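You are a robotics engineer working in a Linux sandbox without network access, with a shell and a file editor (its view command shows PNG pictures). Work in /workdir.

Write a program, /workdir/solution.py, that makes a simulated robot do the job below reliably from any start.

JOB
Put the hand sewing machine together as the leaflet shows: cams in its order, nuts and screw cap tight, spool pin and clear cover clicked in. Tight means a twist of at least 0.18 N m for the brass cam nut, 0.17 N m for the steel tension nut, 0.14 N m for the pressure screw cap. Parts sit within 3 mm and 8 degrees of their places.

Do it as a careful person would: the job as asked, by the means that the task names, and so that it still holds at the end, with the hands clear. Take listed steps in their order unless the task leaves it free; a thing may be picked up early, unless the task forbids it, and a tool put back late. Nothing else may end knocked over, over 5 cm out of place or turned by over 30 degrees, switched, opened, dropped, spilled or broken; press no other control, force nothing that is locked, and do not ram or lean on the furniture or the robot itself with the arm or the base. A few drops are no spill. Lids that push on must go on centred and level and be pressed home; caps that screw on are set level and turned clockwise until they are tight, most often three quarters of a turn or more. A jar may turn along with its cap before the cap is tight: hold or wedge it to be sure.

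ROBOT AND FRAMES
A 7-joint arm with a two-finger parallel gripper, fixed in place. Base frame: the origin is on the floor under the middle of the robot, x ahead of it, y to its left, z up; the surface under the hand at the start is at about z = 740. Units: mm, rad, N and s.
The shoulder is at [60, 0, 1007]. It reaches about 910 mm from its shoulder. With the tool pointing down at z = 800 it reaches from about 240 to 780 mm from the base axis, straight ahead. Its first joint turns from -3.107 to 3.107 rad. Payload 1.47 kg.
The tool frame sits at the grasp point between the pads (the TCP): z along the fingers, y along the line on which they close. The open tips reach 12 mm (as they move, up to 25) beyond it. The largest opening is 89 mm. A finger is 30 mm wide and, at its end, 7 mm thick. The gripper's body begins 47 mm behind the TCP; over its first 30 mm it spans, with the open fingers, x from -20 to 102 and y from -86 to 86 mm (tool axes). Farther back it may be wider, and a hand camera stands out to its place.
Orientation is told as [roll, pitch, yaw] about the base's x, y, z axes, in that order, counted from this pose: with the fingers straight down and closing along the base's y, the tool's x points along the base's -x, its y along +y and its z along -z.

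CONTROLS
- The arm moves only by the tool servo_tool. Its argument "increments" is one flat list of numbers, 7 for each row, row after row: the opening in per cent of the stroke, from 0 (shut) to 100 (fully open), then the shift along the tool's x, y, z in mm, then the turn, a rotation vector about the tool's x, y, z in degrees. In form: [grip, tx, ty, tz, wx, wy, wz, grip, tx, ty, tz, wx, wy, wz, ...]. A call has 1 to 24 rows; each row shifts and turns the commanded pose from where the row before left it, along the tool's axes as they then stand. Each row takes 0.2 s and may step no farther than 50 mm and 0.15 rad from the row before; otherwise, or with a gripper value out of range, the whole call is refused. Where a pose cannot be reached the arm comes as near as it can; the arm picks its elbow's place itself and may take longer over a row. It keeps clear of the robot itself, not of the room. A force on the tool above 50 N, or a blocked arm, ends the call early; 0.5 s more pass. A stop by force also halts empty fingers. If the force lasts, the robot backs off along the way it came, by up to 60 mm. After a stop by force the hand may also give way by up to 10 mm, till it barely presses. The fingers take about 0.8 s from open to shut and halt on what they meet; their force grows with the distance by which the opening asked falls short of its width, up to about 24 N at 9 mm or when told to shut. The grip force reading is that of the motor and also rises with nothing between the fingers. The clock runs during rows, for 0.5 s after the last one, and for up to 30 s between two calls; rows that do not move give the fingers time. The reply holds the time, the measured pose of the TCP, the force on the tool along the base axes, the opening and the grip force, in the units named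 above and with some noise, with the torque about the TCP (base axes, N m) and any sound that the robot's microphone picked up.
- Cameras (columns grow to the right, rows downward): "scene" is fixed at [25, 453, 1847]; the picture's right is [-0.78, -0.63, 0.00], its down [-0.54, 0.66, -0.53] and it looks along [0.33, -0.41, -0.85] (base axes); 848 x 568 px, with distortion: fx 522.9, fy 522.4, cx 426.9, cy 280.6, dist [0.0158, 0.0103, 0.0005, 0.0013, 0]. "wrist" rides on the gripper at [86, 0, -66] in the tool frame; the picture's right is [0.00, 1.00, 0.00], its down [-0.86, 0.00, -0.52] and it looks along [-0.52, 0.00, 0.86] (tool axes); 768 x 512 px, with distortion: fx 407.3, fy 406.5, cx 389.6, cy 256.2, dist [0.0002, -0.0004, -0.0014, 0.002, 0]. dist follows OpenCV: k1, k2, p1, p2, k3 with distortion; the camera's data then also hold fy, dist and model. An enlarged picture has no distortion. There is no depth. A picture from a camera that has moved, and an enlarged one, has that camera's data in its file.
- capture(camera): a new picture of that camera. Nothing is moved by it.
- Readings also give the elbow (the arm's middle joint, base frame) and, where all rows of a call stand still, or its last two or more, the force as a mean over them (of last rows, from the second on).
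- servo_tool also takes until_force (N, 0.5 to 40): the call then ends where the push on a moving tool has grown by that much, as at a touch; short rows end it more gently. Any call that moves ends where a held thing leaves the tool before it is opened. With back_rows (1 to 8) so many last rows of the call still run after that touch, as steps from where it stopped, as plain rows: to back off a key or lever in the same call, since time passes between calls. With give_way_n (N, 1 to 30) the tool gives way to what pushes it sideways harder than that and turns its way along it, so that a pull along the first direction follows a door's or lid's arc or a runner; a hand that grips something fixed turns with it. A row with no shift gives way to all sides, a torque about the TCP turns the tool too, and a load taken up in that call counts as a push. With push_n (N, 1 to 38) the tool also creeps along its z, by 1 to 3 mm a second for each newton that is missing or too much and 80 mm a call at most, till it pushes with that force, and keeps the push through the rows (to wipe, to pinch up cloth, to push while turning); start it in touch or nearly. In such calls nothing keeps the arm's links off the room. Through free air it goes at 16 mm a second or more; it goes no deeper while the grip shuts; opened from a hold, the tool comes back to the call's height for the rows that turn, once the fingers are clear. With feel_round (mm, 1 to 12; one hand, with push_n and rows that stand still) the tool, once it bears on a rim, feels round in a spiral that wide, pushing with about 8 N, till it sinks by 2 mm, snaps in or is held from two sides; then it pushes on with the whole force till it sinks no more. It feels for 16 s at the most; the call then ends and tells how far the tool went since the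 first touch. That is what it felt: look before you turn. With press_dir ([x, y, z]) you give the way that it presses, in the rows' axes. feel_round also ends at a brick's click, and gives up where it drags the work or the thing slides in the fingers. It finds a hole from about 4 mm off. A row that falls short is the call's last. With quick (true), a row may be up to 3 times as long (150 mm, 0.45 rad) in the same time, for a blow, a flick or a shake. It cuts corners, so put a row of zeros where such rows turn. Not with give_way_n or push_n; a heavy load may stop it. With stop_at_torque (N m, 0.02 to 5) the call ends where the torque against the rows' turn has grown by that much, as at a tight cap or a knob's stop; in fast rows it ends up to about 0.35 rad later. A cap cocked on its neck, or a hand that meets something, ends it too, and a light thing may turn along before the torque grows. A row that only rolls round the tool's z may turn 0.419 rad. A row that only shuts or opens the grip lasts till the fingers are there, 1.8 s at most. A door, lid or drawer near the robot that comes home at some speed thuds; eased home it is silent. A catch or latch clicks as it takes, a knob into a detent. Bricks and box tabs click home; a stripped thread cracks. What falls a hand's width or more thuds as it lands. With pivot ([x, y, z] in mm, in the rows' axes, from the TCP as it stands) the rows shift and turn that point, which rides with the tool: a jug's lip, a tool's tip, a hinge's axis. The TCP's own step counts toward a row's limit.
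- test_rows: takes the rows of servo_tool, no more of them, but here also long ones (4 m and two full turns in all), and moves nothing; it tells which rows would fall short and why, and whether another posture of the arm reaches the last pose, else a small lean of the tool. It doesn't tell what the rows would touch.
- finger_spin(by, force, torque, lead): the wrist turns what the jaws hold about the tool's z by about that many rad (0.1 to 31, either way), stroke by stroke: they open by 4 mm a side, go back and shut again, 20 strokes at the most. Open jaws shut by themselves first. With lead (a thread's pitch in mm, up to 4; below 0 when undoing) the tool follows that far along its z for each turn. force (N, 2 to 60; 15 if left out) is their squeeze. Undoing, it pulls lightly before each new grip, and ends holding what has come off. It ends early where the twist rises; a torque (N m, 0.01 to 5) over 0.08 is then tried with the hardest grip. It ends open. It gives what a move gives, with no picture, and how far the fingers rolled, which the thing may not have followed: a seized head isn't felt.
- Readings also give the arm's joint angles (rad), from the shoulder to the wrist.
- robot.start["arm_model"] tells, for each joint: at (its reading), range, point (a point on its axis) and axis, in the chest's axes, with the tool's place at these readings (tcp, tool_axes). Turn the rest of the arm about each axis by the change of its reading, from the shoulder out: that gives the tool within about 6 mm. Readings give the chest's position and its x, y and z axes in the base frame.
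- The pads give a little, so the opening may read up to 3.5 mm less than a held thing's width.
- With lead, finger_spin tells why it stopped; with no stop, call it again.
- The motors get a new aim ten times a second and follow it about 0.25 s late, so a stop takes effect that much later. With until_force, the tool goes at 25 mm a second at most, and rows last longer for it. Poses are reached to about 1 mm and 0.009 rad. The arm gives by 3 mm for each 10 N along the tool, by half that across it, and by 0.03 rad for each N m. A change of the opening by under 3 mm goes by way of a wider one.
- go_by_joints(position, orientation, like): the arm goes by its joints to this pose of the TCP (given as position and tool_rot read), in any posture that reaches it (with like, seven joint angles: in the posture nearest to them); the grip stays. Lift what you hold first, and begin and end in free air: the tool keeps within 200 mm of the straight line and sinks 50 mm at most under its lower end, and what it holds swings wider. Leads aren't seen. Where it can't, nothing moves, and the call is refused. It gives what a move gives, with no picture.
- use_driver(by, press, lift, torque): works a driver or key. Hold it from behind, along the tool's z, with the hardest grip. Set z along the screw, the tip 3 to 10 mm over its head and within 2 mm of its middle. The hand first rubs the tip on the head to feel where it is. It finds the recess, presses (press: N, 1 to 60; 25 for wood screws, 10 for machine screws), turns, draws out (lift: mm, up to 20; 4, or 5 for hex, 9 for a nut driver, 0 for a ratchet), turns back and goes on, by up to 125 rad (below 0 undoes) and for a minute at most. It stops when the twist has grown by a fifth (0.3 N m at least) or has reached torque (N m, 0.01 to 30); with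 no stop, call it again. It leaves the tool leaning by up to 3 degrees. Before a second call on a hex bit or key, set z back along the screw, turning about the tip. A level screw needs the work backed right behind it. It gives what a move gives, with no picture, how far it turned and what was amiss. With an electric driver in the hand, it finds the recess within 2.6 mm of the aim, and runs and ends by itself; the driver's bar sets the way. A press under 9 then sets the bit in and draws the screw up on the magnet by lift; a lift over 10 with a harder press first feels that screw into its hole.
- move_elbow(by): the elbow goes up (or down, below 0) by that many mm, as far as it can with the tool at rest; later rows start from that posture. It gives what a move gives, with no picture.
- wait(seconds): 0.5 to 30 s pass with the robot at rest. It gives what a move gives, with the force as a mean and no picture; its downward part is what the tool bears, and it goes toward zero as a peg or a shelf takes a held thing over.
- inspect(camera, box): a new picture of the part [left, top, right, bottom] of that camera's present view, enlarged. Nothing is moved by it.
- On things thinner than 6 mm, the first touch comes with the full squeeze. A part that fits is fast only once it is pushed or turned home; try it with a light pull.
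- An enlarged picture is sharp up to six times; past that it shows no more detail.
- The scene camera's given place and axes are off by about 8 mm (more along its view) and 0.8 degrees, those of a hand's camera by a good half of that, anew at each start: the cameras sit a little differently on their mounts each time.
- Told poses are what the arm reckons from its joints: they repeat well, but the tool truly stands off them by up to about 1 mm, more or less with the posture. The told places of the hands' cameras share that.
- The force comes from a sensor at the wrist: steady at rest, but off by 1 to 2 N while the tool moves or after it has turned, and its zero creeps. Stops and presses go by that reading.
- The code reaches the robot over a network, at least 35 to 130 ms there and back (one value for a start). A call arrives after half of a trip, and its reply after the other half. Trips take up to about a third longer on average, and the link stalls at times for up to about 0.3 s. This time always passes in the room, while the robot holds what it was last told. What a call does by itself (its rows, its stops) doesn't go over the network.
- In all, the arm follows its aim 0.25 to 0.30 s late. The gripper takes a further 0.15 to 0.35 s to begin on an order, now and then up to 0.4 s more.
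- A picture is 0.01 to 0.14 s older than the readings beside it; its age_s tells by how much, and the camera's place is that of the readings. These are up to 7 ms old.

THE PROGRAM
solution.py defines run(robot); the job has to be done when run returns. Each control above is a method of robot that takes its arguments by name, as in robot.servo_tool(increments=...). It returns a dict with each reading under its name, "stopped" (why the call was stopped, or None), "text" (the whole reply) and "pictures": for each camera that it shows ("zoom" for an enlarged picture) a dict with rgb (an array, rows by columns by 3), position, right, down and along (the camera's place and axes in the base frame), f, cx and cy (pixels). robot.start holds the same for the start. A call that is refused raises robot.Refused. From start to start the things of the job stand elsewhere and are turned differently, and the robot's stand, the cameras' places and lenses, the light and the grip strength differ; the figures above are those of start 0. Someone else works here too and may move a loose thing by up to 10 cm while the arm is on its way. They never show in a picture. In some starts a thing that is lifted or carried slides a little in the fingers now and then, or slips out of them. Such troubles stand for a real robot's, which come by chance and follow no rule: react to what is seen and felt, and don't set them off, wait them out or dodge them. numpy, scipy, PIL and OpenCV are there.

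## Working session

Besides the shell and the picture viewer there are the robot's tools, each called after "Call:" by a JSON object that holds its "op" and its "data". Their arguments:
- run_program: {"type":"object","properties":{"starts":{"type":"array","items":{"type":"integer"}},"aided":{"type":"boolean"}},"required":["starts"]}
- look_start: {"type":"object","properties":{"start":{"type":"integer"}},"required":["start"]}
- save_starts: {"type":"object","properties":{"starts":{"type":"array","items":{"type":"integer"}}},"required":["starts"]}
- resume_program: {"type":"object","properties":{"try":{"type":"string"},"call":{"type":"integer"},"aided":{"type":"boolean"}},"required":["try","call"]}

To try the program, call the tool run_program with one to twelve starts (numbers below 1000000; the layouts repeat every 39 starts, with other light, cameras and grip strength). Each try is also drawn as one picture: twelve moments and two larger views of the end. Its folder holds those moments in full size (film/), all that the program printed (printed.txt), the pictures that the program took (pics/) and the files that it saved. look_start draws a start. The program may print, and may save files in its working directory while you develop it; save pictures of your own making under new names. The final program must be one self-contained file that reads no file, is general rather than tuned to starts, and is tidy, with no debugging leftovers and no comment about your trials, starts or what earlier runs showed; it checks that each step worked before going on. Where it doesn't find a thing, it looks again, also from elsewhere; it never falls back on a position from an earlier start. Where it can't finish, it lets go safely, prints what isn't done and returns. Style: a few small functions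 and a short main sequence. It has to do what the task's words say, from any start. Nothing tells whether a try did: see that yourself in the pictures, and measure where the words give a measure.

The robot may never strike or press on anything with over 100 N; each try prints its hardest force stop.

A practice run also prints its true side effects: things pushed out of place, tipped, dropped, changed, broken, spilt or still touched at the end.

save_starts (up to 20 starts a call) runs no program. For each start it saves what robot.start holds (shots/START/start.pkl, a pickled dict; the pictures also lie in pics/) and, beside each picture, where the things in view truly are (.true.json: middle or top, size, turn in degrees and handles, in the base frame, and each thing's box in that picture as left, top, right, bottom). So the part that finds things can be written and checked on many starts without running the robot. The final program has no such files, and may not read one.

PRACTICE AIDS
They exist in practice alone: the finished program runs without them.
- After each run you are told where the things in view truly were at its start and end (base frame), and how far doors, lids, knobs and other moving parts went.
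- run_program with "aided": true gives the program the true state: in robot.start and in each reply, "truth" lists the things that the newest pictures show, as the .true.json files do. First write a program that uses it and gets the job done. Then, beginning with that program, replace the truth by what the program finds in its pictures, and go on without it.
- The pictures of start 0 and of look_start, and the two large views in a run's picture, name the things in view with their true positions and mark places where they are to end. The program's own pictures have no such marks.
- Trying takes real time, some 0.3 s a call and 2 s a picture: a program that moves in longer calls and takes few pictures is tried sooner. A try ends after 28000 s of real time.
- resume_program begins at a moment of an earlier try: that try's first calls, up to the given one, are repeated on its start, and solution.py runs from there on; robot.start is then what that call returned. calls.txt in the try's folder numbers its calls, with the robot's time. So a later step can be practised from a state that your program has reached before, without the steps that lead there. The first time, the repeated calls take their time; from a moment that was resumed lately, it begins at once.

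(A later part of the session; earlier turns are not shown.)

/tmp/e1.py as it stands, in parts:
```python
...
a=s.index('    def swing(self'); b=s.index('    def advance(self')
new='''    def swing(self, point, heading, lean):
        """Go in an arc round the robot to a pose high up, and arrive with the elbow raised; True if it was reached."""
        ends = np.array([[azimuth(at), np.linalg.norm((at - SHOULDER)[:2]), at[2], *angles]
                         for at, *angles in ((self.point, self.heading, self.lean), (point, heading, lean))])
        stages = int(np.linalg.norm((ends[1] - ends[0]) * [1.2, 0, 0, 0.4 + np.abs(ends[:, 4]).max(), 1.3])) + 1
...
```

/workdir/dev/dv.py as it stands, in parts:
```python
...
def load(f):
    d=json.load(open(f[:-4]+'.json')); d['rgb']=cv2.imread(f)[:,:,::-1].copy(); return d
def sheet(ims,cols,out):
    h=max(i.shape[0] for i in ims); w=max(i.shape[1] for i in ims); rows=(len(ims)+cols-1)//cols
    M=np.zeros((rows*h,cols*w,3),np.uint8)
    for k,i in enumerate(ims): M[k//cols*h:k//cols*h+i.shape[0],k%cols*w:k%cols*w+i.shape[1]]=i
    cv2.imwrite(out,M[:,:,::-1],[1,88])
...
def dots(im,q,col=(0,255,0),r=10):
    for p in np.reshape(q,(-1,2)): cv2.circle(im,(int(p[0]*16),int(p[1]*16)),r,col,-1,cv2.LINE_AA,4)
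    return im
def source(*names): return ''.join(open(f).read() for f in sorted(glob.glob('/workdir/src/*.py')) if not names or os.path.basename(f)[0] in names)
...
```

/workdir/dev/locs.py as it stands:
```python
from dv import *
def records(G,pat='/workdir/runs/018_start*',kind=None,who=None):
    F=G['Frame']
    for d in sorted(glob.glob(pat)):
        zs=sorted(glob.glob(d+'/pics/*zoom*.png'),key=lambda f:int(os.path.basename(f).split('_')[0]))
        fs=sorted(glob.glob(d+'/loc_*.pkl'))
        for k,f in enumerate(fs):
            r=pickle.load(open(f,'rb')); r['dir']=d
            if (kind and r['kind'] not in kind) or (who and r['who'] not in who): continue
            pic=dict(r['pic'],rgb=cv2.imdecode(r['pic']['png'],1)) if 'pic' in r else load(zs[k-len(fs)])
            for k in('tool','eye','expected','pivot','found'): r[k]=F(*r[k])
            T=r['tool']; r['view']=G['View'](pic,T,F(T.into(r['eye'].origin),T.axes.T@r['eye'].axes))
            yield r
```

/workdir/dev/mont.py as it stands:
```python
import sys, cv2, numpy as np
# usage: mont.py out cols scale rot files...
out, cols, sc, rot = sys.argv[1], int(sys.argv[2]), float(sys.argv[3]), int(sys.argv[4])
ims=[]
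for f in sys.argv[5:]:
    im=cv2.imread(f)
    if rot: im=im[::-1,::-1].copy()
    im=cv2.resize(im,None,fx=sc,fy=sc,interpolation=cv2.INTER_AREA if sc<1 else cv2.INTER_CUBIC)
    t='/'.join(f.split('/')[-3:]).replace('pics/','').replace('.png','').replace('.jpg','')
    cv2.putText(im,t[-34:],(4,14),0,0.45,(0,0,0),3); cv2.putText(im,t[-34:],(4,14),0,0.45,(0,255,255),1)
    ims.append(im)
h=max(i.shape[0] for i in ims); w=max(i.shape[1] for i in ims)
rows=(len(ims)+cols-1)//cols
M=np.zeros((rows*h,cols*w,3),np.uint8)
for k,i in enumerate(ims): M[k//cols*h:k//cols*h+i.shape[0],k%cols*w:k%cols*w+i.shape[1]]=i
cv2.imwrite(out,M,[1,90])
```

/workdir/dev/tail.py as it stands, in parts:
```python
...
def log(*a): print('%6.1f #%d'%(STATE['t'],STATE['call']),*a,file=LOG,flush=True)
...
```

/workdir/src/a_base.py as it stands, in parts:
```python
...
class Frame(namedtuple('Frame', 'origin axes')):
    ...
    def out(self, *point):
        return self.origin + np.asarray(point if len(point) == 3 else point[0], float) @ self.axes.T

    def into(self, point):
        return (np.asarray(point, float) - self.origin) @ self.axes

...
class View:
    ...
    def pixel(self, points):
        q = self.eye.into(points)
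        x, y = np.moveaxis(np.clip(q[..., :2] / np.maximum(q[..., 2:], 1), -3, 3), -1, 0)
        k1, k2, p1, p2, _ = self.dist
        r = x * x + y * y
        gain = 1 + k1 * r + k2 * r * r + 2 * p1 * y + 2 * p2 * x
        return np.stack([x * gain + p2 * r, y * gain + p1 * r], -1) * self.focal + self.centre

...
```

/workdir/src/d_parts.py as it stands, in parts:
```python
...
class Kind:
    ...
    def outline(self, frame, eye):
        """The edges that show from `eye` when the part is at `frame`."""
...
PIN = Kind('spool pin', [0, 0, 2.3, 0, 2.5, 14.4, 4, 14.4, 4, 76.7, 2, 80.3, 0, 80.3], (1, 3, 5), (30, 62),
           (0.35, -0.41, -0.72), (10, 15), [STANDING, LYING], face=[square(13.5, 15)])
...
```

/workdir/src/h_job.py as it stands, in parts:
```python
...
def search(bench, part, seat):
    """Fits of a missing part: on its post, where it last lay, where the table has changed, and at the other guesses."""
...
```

```bash
cd /workdir; n=$(grep -n "STEP spool pin" runs/025_start8/log.txt | cut -d: -f1); sed -n "$n,+75p" runs/025_start8/log.txt | sed 's/  */ /g; s/ j \[[^]]*\]//; s/Tz [^ ]* //' | cut -c1-260
```

```text
 965.7 #613 === STEP spool pin real 1299
 965.7 #613 PLAN spool pin [415.4 98. 9. ] zaxis 1.0 h 0.41 lean -0.10 -> h 0.06 lean -0.10 foot [-6.1 0. 54.7] cpu 0.9
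 967.6 #614 . servo 1 [ 383.5 373.5 1120.6] F [ 0.1 -0.2 -0.1] w 30.4 0.2 | 
 968.8 #615 . servo 1 [ 383.5 373.8 1119.7] F [ 0. 0.1 -0.1] w 15.1 0.1 | 
 970.3 #616 . go_by 0 [ 543. 283.2 1119.7] F [ 0.1 -0.3 -0.2] w 15.1 0.1 | 
 971.7 #617 . go_by 0 [ 671.9 126.7 1119.3] F [-0.2 -0.5 -0.7] w 15.1 0.1 | 
 974.5 #618 . servo 7 [753.6 144.7 889.3] F [ 0. -0.5 -0.5] w 15.1 0.2 | 
 974.5 #619 LOC 77 sight spool pin d [-0.4 -1.2 0. ] rot [0. 0. 0.] sup 0.70 cpu 0.0
 976.1 #620 . servo 2 {'until_force': 8} [753.3 142.7 868.5] F [0. 0.1 0.1] w 15.1 0.0 | 
 976.9 #621 . servo 1 {'until_force': 8} [753.5 143.8 867.4] F [0. 0. 0.2] w 15.1 0.1 | 
 980.7 #622 . servo 16 {'until_force': 5} [753.6 143.9 804.4] F [0.1 0.1 0. ] w 15.1 0.0 | 
 982.0 #623 . servo 1 [753.3 143.8 804.2] F [-0.2 0.1 -0.2] w 8.0 28.2 | 
 982.0 #623 ROUTE top 310 len 668 cpu 0.5
 987.8 #624 . servo 24 [ 440.9 342.5 1050.6] F [ 0.5 0. -0.5] w 8.0 28.1 | 
 989.2 #625 . servo 3 [ 428.7 330. 1036.5] F [-0.1 0.1 -0.1] w 8.0 27.4 | 
 989.2 #626 LOC 78 feel_hold spool pin d [-7.1 0. 1.7] rot [-0. 4.9 0. ] sup 0.46 cpu 0.1
 991.0 #627 . servo 1 [ 430.5 332.9 1026. ] F [ 0.1 0.1 -0.1] w 8.0 27.5 | 
 991.8 #628 . servo 1 [ 430.1 331.9 1026.2] F [ 0. 0.3 -0.3] w 8.0 27.9 | 
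 991.8 #628 lift 19.8 xy [ 0. -0.5]
 993.4 #629 . servo 6 {'until_force': 6} [ 429.8 331.8 1017.7] F [-0.3 -0.3 0.7] w 8.0 27.6 | stopped in row 5: touch
 993.4 #629 lift 11.3 xy [-0. -0.7]
1010.6 #630 . servo 3 {'push_n': 8, 'feel_round': 3} [ 433. 329.7 1017.6] F [0.1 2.3 7.2] w 8.0 28.1 | the tool went since the first touch: [3.0, -2.2, -0.2]
1010.6 #630 lift 11.1 xy [3.6 0.8]
1012.0 #631 . servo 4 {'until_force': 6} [ 432.5 328.9 1017.6] F [-0.8 0.1 1.3] w 8.0 27.9 | stopped in row 4: touch
1012.0 #631 lift 11.2 xy [ 4. -0.5]
1029.2 #632 . servo 3 {'push_n': 8, 'feel_round': 3} [ 435.4 326.6 1017.3] F [-0.3 1.8 6.6] w 8.0 27.9 | the tool went since the first touch: [2.8, -1.7, -0.1]
1029.2 #632 lift 10.8 xy [7.8 0.4]
1030.5 #633 . servo 4 {'until_force': 6} [ 434.8 325.2 1017.6] F [-0.2 0.2 0.7] w 8.0 27.6 | stopped in row 4: touch
1030.5 #633 lift 11.1 xy [ 8.2 -1.1]
1047.7 #634 . servo 3 {'push_n': 8, 'feel_round': 3} [ 438.2 322.6 1017.4] F [-0.3 1.7 6.4] w 8.0 27.8 | the tool went since the first touch: [2.7, -2.7, -0.1]
1047.7 #634 lift 10.9 xy [12.2 -0.5]
1049.5 #635 . servo 6 {'until_force': 15} [ 437.9 320.6 1029.2] F [-0.2 0. -0.2] w 8.0 27.8 | 
1049.5 #635 astray [-0.3 -2. -2.4] deg 0.6
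1049.5 #635 ROUTE top 309 len 49 cpu 0.3
1051.0 #636 . servo 3 [ 429.9 332.4 1034.1] F [-0.1 0. -0.3] w 8.0 28.5 | 
1051.0 #637 LOC 79 feel_hold spool pin d [-0.5 -0. 0.2] rot [-0. 0.4 0. ] sup 0.48 cpu 0.1
1052.0 #638 . servo 1 [ 429.7 332.1 1025. ] F [ 0.1 0. -0.5] w 8.0 28.1 | 
1052.8 #639 . servo 1 [ 431. 332.5 1026.1] F [ 0.1 0.2 -0.5] w 8.0 27.5 | 
1053.6 #640 . servo 1 [ 429.7 332.8 1026.3] F [ 0. -0.1 -0.4] w 8.0 28.1 | 
1053.6 #640 lift 20.1 xy [-0.6 -0.6]
1055.0 #641 . servo 6 {'until_force': 6} [ 430.1 332.3 1017.6] F [-0.3 -0.4 0.9] w 8.0 27.9 | stopped in row 5: touch
1055.0 #641 lift 11.4 xy [ 0. -0.8]
1072.3 #642 . servo 3 {'push_n': 8, 'feel_round': 3} [ 432.5 328.7 1017.1] F [0.1 1.8 7. ] w 7.7 27.9 | the tool went since the first touch: [2.4, -3.5, -0.2]
1072.3 #642 lift 10.8 xy [ 4.2 -0.7]
1073.6 #643 . servo 4 {'until_force': 6} [ 432.4 328.3 1017.5] F [-0.4 0.2 1.4] w 7.7 27.8 | stopped in row 4: touch
1073.6 #643 lift 11.2 xy [ 4.6 -1.7]
1090.8 #644 . servo 3 {'push_n': 8, 'feel_round': 3} [ 434.9 325.3 1017.2] F [-0.2 1.6 6.5] w 7.7 28.0 | the tool went since the first touch: [2.5, -2.4, -0.1]
1090.8 #644 lift 10.9 xy [ 7.9 -1.6]
1092.1 #645 . servo 4 {'until_force': 6} [ 434.4 324.2 1017.6] F [-0.6 -0.3 1.2] w 7.7 28.3 | stopped in row 4: touch
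1092.1 #645 lift 11.4 xy [ 9. -3.5]
1109.3 #646 . servo 3 {'push_n': 8, 'feel_round': 3} [ 436.9 321.5 1017. ] F [-0.4 0.9 7.3] w 7.7 27.9 | the tool went since the first touch: [2.5, -2.8, -0.1]
1109.3 #646 lift 10.7 xy [12.4 -2.9]
1110.7 #647 . servo 4 {'until_force': 15} [ 436.6 320. 1020.4] F [ 0.1 0.4 -0.3] w 7.7 28.2 | 
1110.7 #647 astray [-0.3 -1.5 -3. ] deg 1.1
1110.7 #647 FAILED the spool pin does not go on
1110.7 #647 ROUTE top 374 len 612 cpu 0.5
1116.8 #648 . servo 21 [757.6 146.6 830. ] F [-0.1 -0.1 -0.5] w 7.7 28.1 | 
1116.8 #648 astray [1.8 1.8 1.2] deg 1.2
1116.8 #649 LOC 80 feel_hold spool pin d [-0. -0. 0.6] rot [-0. -0. 0.] sup 0.59 cpu 0.1
1117.8 #650 . servo 1 [756.8 147.1 821.4] F [-0.1 0. -0.3] w 7.7 28.5 | 
1117.8 #650 astray [0.9 2.2 1.2] deg 1.2
1119.4 #651 . servo 1 [756.3 144.1 819.2] F [ 0.1 -0.1 -0.3] w 7.7 28.2 | 
1119.4 #651 astray [1.4 1.4 0.2] deg 1.2
1120.2 #652 . servo 1 [755.4 145.4 819.9] F [ 0.2 0. -0.4] w 7.7 27.7 | 
1120.2 #652 astray [ 0.9 1.9 -0.2] deg 1.2
1121.5 #653 . servo 6 {'until_force': 3} [755.8 145. 815.7] F [-0.2 0.1 0.3] w 7.7 27.8 | stopped in row 3: touch
1121.5 #653 astray [ 1.3 1.5 -0. ] deg 1.2
1122.9 #654 . servo 1 [755.7 145. 815.7] F [ 0.3 -0.2 0.3] w 13.6 0.1 | 
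1123.9 #655 . servo 2 [755.8 145.3 839.6] F [ 0. -0.4 -0.4] w 13.6 0.1 | 
1123.9 #655 astray [ 1.3 1.8 -0.1] deg 1.2
1125.1 #656 . servo 1 [755.9 145.3 839.7] F [-0.1 -0.2 0.1] w 19.6 0.0 | 
1126.2 #657 . servo 2 [755.8 145.5 864. ] F [-0.1 0.1 -0.2] w 19.6 0.1 | 
1126.2 #657 astray [1.3 2. 0.3] deg 1.2
1128.4 #658 . servo 8 [ 698.7 136.1 1120.2] F [ 0.1 -0.1 -0.5] w 19.6 0.1 | 
1128.4 #658 astray [2.9 4.7 0.2] deg 1.2
1130.4 #659 . servo 1 [ 698.6 136. 1120.1] F [ 0.1 -0.1 -0.1] w 88.7 0.1 | 
```

```bash
cd /workdir; a=runs/025_start8; b=runs/025_start1; python3 dev/mont.py v/a.jpg 4 1.0 0 $a/loc_077*.jpg $a/loc_078*.jpg $a/loc_079*.jpg $a/loc_080*.jpg $a/loc_08[2-5]*.jpg $b/loc_05[2-4]*.jpg $b/loc_074*.jpg $b/loc_076*.jpg $b/loc_078*.jpg; grep -n "LOC 5[2-9]" $b/log.txt | cut -c1-200;  n=$(grep -n "STEP clear cover" $b/log.txt | cut -d: -f1); sed -n "$n,+24p" $b/log.txt | sed 's/  */ /g; s/ j \[[^]]*\]//; s/Tz [^ ]* //' | cut -c1-260
```

```text
437: 601.7 #403 LOC 52 sight clear cover d [0.2 0.1 0. ] rot [-0. -0.  0.] sup 0.51 truth-fit [ 0.3  0.5 -0.1] tilt 0 cpu 0.1
443: 614.1 #408 LOC 53 feel_hold clear cover d [1.1 0.1 0.9] rot [ 0.  -0.4  0. ] sup 0.21 truth-fit [  0.9   0.4 -18.9] tilt 2 cpu 0.1
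464: 668.0 #420 LOC 54 feel_hold clear cover d [-0.4 -0.1 -5.8] rot [-0.   0.3  0. ] sup 0.30 truth-fit [-0.   0.1 -8.1] tilt 2 cpu 0.1
485: 735.9 #431 LOC 55 feel_hold clear cover d [ 3.7  0.  -6.7] rot [ 0.  -4.3  0. ] sup 0.31 truth-fit [-0.3  0.3 -5.7] tilt 1 cpu 0.1
502: 750.4 #443 LOC 56 look_on_post clear cover d [  0.1  -1.  -25.9] rot [ 0. -0. -0.] sup 0.18 truth-fit [ 295.4  -27.7 -190.2] tilt 0 cpu 0.1
506: 753.0 #446 LOC 57 examine clear cover d [1.4 0.2 0. ] rot [-0. -0.  0.] sup 0.82 truth-fit [-0.2  0.3 -0.1] tilt 0 cpu 0.1
511: 759.4 #450 LOC 58 sight clear cover d [ 0.2  0.2 -0. ] rot [-0. -0. -0.] sup 0.53 truth-fit [-0.4  0.1 -0.1] tilt 0 cpu 0.1
519: 773.6 #457 LOC 59 feel_hold clear cover d [-0.3 -0.1  0.2] rot [-0.   0.2  0. ] sup 0.64 truth-fit [-0.5 -0.2 -0.5] tilt 0 cpu 0.1
 595.5 #399 === STEP clear cover real 683
 595.5 #399 PLAN clear cover [415.5 -30.3 9. ] zaxis 1.0 h -0.05 lean 0.00 -> h -0.00 lean -0.00 foot [ 0. 0. 60.] cpu 0.8
 597.9 #400 . servo 1 [ 510.7 316.4 1119.8] F [0.1 0.1 0. ] w 61.2 0.0 | 
 599.7 #401 . go_by 0 [ 649.9 79.5 1119.5] F [0.5 0.5 0.3] w 61.2 0.0 | 
 601.7 #402 . servo 7 [697.5 86.9 895.1] F [1.1 0.4 0.9] w 61.2 0.0 | 
 601.7 #403 LOC 52 sight clear cover d [0.2 0.1 0. ] rot [-0. -0. 0.] sup 0.51 truth-fit [ 0.3 0.5 -0.1] tilt 0 cpu 0.1
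 604.8 #404 . servo 3 {'until_force': 8} [697.9 86.8 842.8] F [0.2 0. 0.1] w 61.2 0.0 | 
 607.1 #405 . servo 9 {'until_force': 5} [697.6 86.5 809. ] F [ 0. -0.3 0. ] w 61.2 0.0 | 
 609.1 #406 . servo 1 [697.7 86.7 809.5] F [ 0.1 -0.2 0. ] w 52.8 27.9 | 
 609.1 #406 ROUTE top 369 len 508 cpu 0.7
 614.1 #407 . servo 18 [ 510.7 316.5 1095.4] F [ 0.1 -0.5 0.5] w 52.4 26.7 | 
 614.1 #408 LOC 53 feel_hold clear cover d [1.1 0.1 0.9] rot [ 0. -0.4 0. ] sup 0.21 truth-fit [ 0.9 0.4 -18.9] tilt 2 cpu 0.1
 615.2 #409 . servo 1 [ 510.6 316.6 1087.1] F [ 0. -0.4 -0.2] w 52.4 27.0 | 
 616.0 #410 . servo 1 [ 510.5 316.8 1085.6] F [-0.3 -0.1 -0.7] w 52.4 26.8 | 
 616.8 #411 . servo 1 [ 510.7 316.6 1086.9] F [-0.2 -0.3 -0.5] w 52.4 27.2 | 
 616.8 #411 lift 61.4 xy [-0. 0.2]
 620.1 #412 . servo 16 {'until_force': 6} [ 510.7 316.6 1043.1] F [-0.1 0.7 0. ] w 52.4 27.7 | heard: snap / stopped in row 14: touch
 620.1 #412 lift 17.6 xy [0.3 0.1]
 626.1 #413 . servo 3 {'push_n': 8, 'feel_round': 3} [ 509.7 316. 1042.9] F [-0.5 -0.1 0. ] w 52.4 27.2 | the tool went since the first touch: [-0.4, -0.4, -0.2] / stopped in row 3: it sank and bears again, or is held from two sides
 626.1 #413 lift 17.4 xy [-0. 0.5]
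 627.3 #414 . servo 5 {'until_force': 6} [ 509.7 316. 1042.9] F [-0.1 -0.2 -0.1] w 52.4 27.2 | stopped in row 3: touch
 627.3 #414 lift 17.4 xy [-0. 0.5]
 644.5 #415 . servo 3 {'push_n': 8, 'feel_round': 3} [ 509.8 316.2 1041.6] F [-4.4 -5.8 8.6] w 52.8 27.6 | the tool went since the first touch: [0.0, 0.2, -1.3]
 644.5 #415 lift 16.1 xy [0.1 0.6]
 645.9 #416 . servo 6 {'until_force': 6} [ 510. 316.3 1041.5] F [-1.1 -2.5 0.2] w 52.8 27.8 | stopped in row 4: touch
```

View /workdir/v/a.jpg

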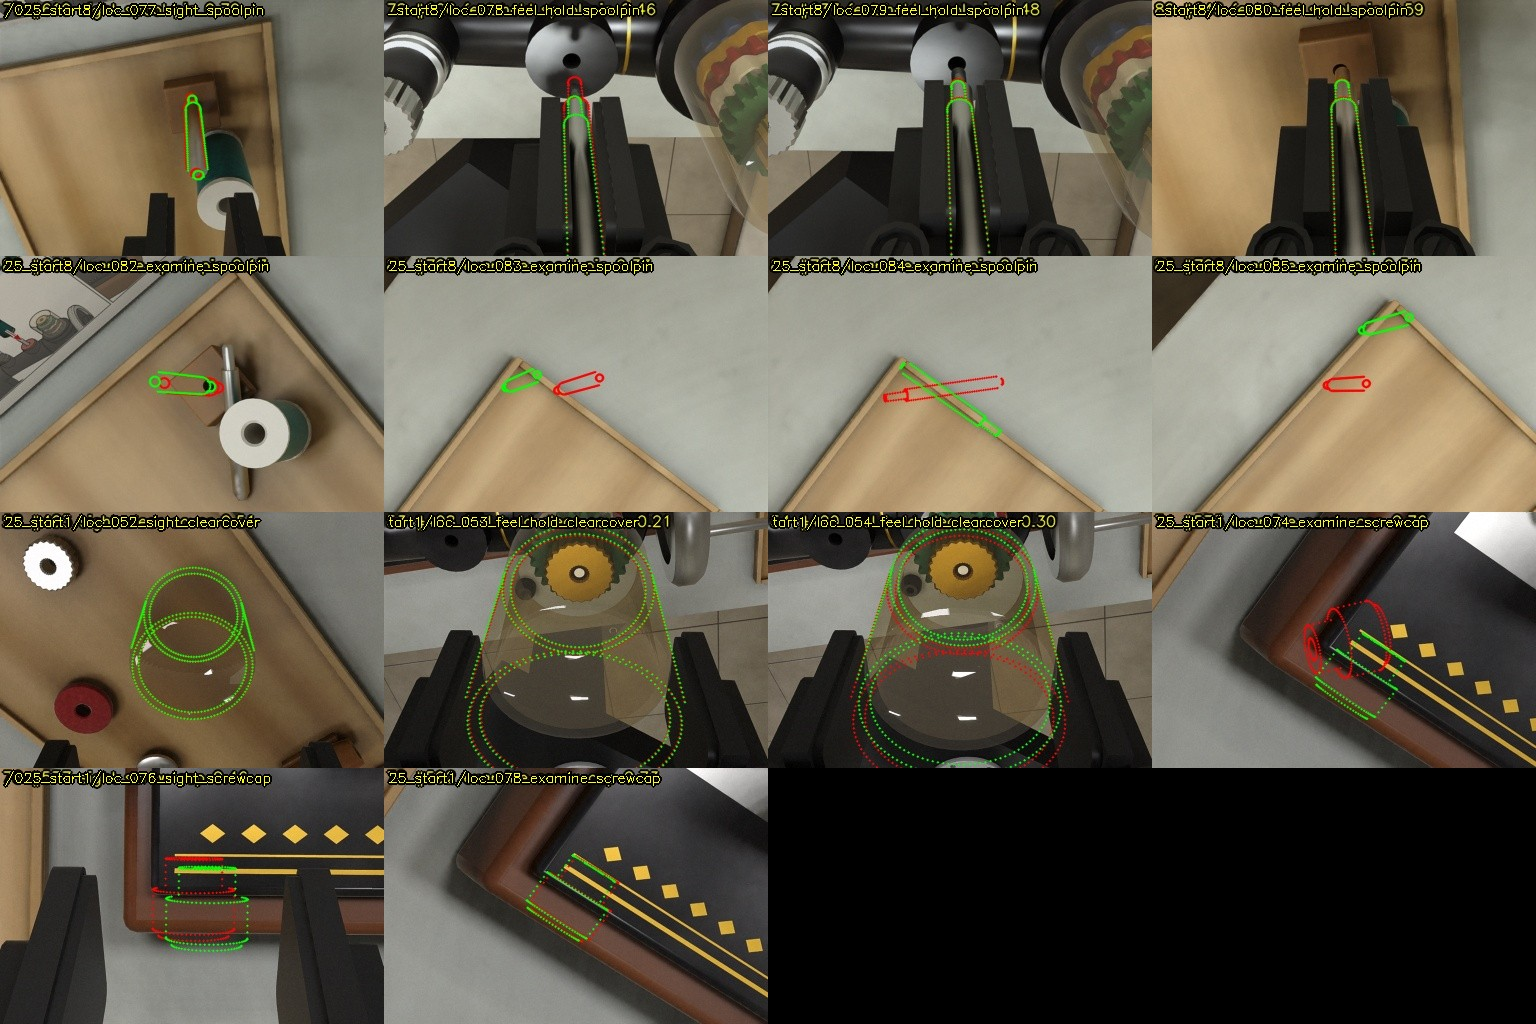

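```bash
cd /workdir; python3 - <<'E'
import re,glob,numpy as np
np.set_printoptions(suppress=True,precision=1)
n=0
for f in sorted(glob.glob('runs/0[12]*_start*/log.txt')):
    for l in open(f):
        m=re.search(r'LOC (\d+) feel_hold (.*?) d \[(.*?)\] rot \[(.*?)\] sup (\S+) (?:truth-fit \[(.*?)\] tilt (\S+))?',l)
        if m:
            n+=1
            d=np.array(m[3].split(),float); r=np.array(m[4].split(),float); t=np.array(m[6].split(),float) if m[6] else None
            if np.abs(d).max()>2.2 or abs(r).max()>4 or (t is not None and np.abs(d+t).max()>3) or 'pin' in m[2]: print(f[5:-8],m[1],m[2],'d',d,'rot',r,m[5],'truth-fit',t,m[7])
print(n)
E
```

```text
021_start10 31 bobbin d [-1.5 -0.1  2.7] rot [-0.   1.7  0. ] 0.31 truth-fit [ 1.9  1.1 -0.1] 44
021_start10 37 bobbin d [-0.4  0.   0.6] rot [0.  6.6 0. ] 0.63 truth-fit [2.  1.3 0.4] 11
021_start10 38 bobbin d [-0.7 -0.  -1. ] rot [-0.   4.7  0. ] 0.39 truth-fit [1.9 0.5 2.6] 29
021_start10 43 bobbin d [-2.1 -0.   2.5] rot [ 0.   2.4 -0. ] 0.27 truth-fit [ 2.1  1.3 -1.6] 42
021_start10 55 bobbin d [-0.4 -0.   0.4] rot [-0.   4.9  0. ] 0.81 truth-fit [ 1.5  1.3 -0.2] 5
021_start10 56 bobbin d [-1.3 -0.  -0.3] rot [0.  2.9 0. ] 0.37 truth-fit [2.6 0.5 3.9] 30
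021_start3 38 bobbin case d [-1.8 -0.   1.4] rot [ 0.   4.9 -0. ] 0.28 truth-fit [ 7.2  0.1 -4.7] 0
022_start0 73 spool pin d [-2.4 -0.   0. ] rot [ 0.  1. -0.] 0.34 truth-fit None None
022_start20 66 spool pin d [-3.  -0.3  0.1] rot [-0.   2.1  0. ] 0.69 truth-fit None None
024_start1 114 white cam d [ 0.9 -0.  -1.7] rot [0.  0.3 2. ] 0.86 truth-fit [-0.5  0.  -1.5] 0
024_start1 129 clear cover d [-0.2 -0.1 -2.3] rot [ 0. -0.  0.] 0.67 truth-fit [-0.2 -0.  -0.7] 0
024_start1 154 steel tension nut d [-0.1 -0.1 -2.6] rot [ 0.   0.4 -0. ] 0.88 truth-fit None None
024_start1 159 spool pin d [-2.8  0.1 -2.8] rot [-0.   4.6  0. ] 0.62 truth-fit None None
024_start8 85 clear cover d [ 0.4 -0.1 -2.7] rot [ 0.  -0.1  0. ] 0.63 truth-fit [-0.1 -0.8 -0.4] 0
024_start8 118 spool pin d [-7.3  0.   1.8] rot [-0.  5.  0.] 0.49 truth-fit None None
025_start1 53 clear cover d [1.1 0.1 0.9] rot [ 0.  -0.4  0. ] 0.21 truth-fit [  0.9   0.4 -18.9] 2
025_start1 54 clear cover d [-0.4 -0.1 -5.8] rot [-0.   0.3  0. ] 0.30 truth-fit [-0.   0.1 -8.1] 2
025_start1 55 clear cover d [ 3.7  0.  -6.7] rot [ 0.  -4.3  0. ] 0.31 truth-fit [-0.3  0.3 -5.7] 1
025_start10 40 red cam d [ 1.  -0.  -3.3] rot [-0.  -0.2 -2.2] 0.87 truth-fit [ 0.   0.9 -0.7] 0
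025_start10 70 spool pin d [-2.5 -0.2  0. ] rot [-0.   1.4  0. ] 0.45 truth-fit None None
025_start8 33 bobbin case d [ 0.1 -0.1 -3.7] rot [-0.   0.3  0. ] 0.80 truth-fit [-0.9  0.6 -0.2] 2
025_start8 45 yellow cam d [-1.3 -0.1  0.1] rot [0.  0.8 5.5] 0.81 truth-fit [ 1.2 -1.2  0.1] 0
025_start8 78 spool pin d [-7.1  0.   1.7] rot [-0.   4.9  0. ] 0.46 truth-fit None None
025_start8 79 spool pin d [-0.5 -0.   0.2] rot [-0.   0.4  0. ] 0.48 truth-fit None None
025_start8 80 spool pin d [-0.  -0.   0.6] rot [-0. -0.  0.] 0.59 truth-fit None None
197
```

```bash
cd /workdir; grep -h -o '"name": "spool pin"[^}]*}' -r shots/*/pics/*.true.json 2>/dev/null | cut -c1-260 | sort | uniq | head -4; python3 - <<'E'
import json,glob
n=0
for f in sorted(glob.glob('shots/*/pics/*.true.json')):
    d=json.load(open(f)); d=d if isinstance(d,list) else d.get('things',d.get('truth'))
    for t in d:
        if 'pin' in t['name'] and n<4: print(f,t); n+=1
E
for r in 022_start0 022_start20 025_start10 024_start8; do n=$(grep -n "STEP spool pin" runs/$r/log.txt | cut -d: -f1); sed -n "$n,+40p" runs/$r/log.txt | grep "lift\|LOC\|heard\|push" | grep -v felt | sed 's/  */ /g; s/ j \[[^]]*\]//; s/Tz [^ ]* //' | cut -c1-200 | head -12; echo; done
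cat > dev/t46.py <<'E'
from locs import *
exec(source()); G=globals(); ims=[]
for r in records(G,'/workdir/runs/02[245]_start*',['spool pin'],['feel_hold']):
    v=r['view']; im=v.rgb.copy(); c=v.pixel(r['expected'].out(0,0,18)).astype(int)
    dots(im,v.pixel(PIN.outline(r['expected'],v.eye.origin)[:,0]),(255,0,0),12)
    ims.append(cv2.resize(im[max(c[1]-130,0):c[1]+130,c[0]-60:c[0]+60],None,fx=1.6,fy=1.6)); print(r['dir'][-11:],r['n'],r['tool'].into(r['expected'].origin))
sheet(ims,8,'v/a.jpg')
E
python3 dev/t46.py
```

```text
 977.5 #582 LOC 72 sight spool pin d [ 0.4 -0.1 -0. ] rot [ 0. -0. -0.] sup 0.90 cpu 0.1
 994.3 #590 LOC 73 feel_hold spool pin d [-2.4 -0. 0. ] rot [ 0. 1. -0.] sup 0.34 cpu 0.1
 997.1 #593 lift 21.5 xy [ 0.2 -0.6]
 998.9 #594 lift 12.2 xy [0.5 0.1]
1003.1 #595 . servo 3 {'push_n': 8, 'feel_round': 3} [ 484.5 -120.3 1009. ] F [0.7 0. 0.4] w 7.8 23.8 | the tool went since the first touch: [-2.1, 0.1, -7.6] / stopped in row 3: it sank and bears aga
1003.1 #595 lift 4.4 xy [-0.3 -1.6]
1004.4 #596 . servo 3 {'push_n': 18} [ 484.6 -120.3 1005. ] F [-4.2 1.6 13.3] w 7.8 24.2 | heard: snap
1008.9 #600 LOC 74 look_on_post spool pin d [ 0.4 -0.2 -0.7] rot [0. 0. 0.] sup 0.52 cpu 0.1

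 861.9 #538 LOC 65 sight spool pin d [-0.1 0.1 0. ] rot [-0. -0. 0.] sup 0.85 cpu 0.0
 876.6 #545 LOC 66 feel_hold spool pin d [-3. -0.3 0.1] rot [-0. 2.1 0. ] sup 0.69 cpu 0.1
 879.4 #548 lift 22.1 xy [-0.2 0.9]
 881.1 #549 lift 11.7 xy [0.3 0.5]
 887.9 #550 . servo 3 {'push_n': 8, 'feel_round': 3} [ 431.4 80.2 1008.4] F [0.9 0.3 0.6] w 8.0 20.8 | the tool went since the first touch: [-4.5, -0.2, -8.2] / stopped in row 3: it sank and bears aga
 887.9 #550 lift 3.6 xy [ 1. -3.1]
 889.1 #551 . servo 3 {'push_n': 18} [ 433. 80.4 1003.9] F [-1.6 -0.9 11.4] w 8.0 21.0 | heard: snap
 893.4 #555 LOC 67 look_on_post spool pin d [-0.3 -0.1 2.2] rot [ 0. -0. 0.] sup 0.63 cpu 0.0

 965.2 #597 LOC 69 sight spool pin d [0. 0.1 0. ] rot [-0. -0. 0.] sup 0.78 cpu 0.0
 979.9 #603 LOC 70 feel_hold spool pin d [-2.5 -0.2 0. ] rot [-0. 1.4 0. ] sup 0.45 cpu 0.1
 982.4 #606 lift 19.6 xy [-0.6 -0.1]
 984.1 #607 lift 10.2 xy [ 0.6 -0.5]
 991.4 #608 . servo 3 {'push_n': 8, 'feel_round': 3} [ 391.1 433. 1009.5] F [ 0.8 0.7 -0.8] w 8.1 27.7 | the tool went since the first touch: [-3.0, -2.4, -7.9] / stopped in row 3: it sank and bears a
 991.4 #608 lift 2.3 xy [ 0.7 -2.8]
 992.5 #609 . servo 3 {'push_n': 18} [ 391.4 433.1 1005.7] F [-2.5 -3.4 12.6] w 8.1 28.0 | heard: snap
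 996.5 #613 LOC 71 look_on_post spool pin d [-0.7 -0.2 0.7] rot [ 0. -0. -0.] sup 0.47 cpu 0.0

1193.4 #763 LOC 116 look_on_post spool pin d [-0.1 -0.6 2. ] rot [ 0. -0. -0.] sup 0.12 cpu 0.0
1201.3 #767 LOC 117 sight spool pin d [0.1 0.1 0. ] rot [0. 0. 0.] sup 0.68 cpu 0.0
1216.8 #774 LOC 118 feel_hold spool pin d [-7.3 0. 1.8] rot [-0. 5. 0.] sup 0.49 cpu 0.1
1217.8 #775 lift 21.7 xy [0.2 0.4]
1219.4 #776 lift 12.3 xy [-0.1 0.5]
1236.6 #777 . servo 3 {'push_n': 8, 'feel_round': 3} [ 430. 328.8 1017.1] F [ 3. -1.8 8.5] w 8.0 27.8 | the tool went since the first touch: [-0.8, -3.1, -0.2]
1236.6 #777 lift 11.8 xy [ 2.2 -1.4]
1237.9 #778 lift 12.2 xy [-0.2 -2.6]
1245.0 #779 . servo 3 {'push_n': 8, 'feel_round': 3} [ 424.4 327.2 1011.1] F [0.9 0. 1.1] w 8.0 28.2 | the tool went since the first touch: [-3.4, -2.8, -6.2] / stopped in row 3: it sank and bears aga
1245.0 #779 lift 5.9 xy [-0.4 -7.2]
1246.2 #780 . servo 3 {'push_n': 18} [ 424.6 327.4 1006.2] F [-2.1 -2.4 10.2] w 8.0 27.9 | heard: snap
1250.4 #784 LOC 119 look_on_post spool pin d [-0.9 -0.1 2.6] rot [ 0. -0. 0.] sup 0.78 cpu 0.0

/022_start0 73 [-5.22 -0.   53.71]
022_start20 66 [ 0.92 -0.   54.25]
/024_start1 159 [-18.19  -0.    51.32]
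/024_start8 118 [-5.87 -0.   55.04]
025_start10 70 [ 0.05  0.   54.91]
/025_start8 78 [-6.21  0.   54.96]
/025_start8 79 [-13.11  -0.04  52.53]
/025_start8 80 [-13.58  -0.03  52.26]
```

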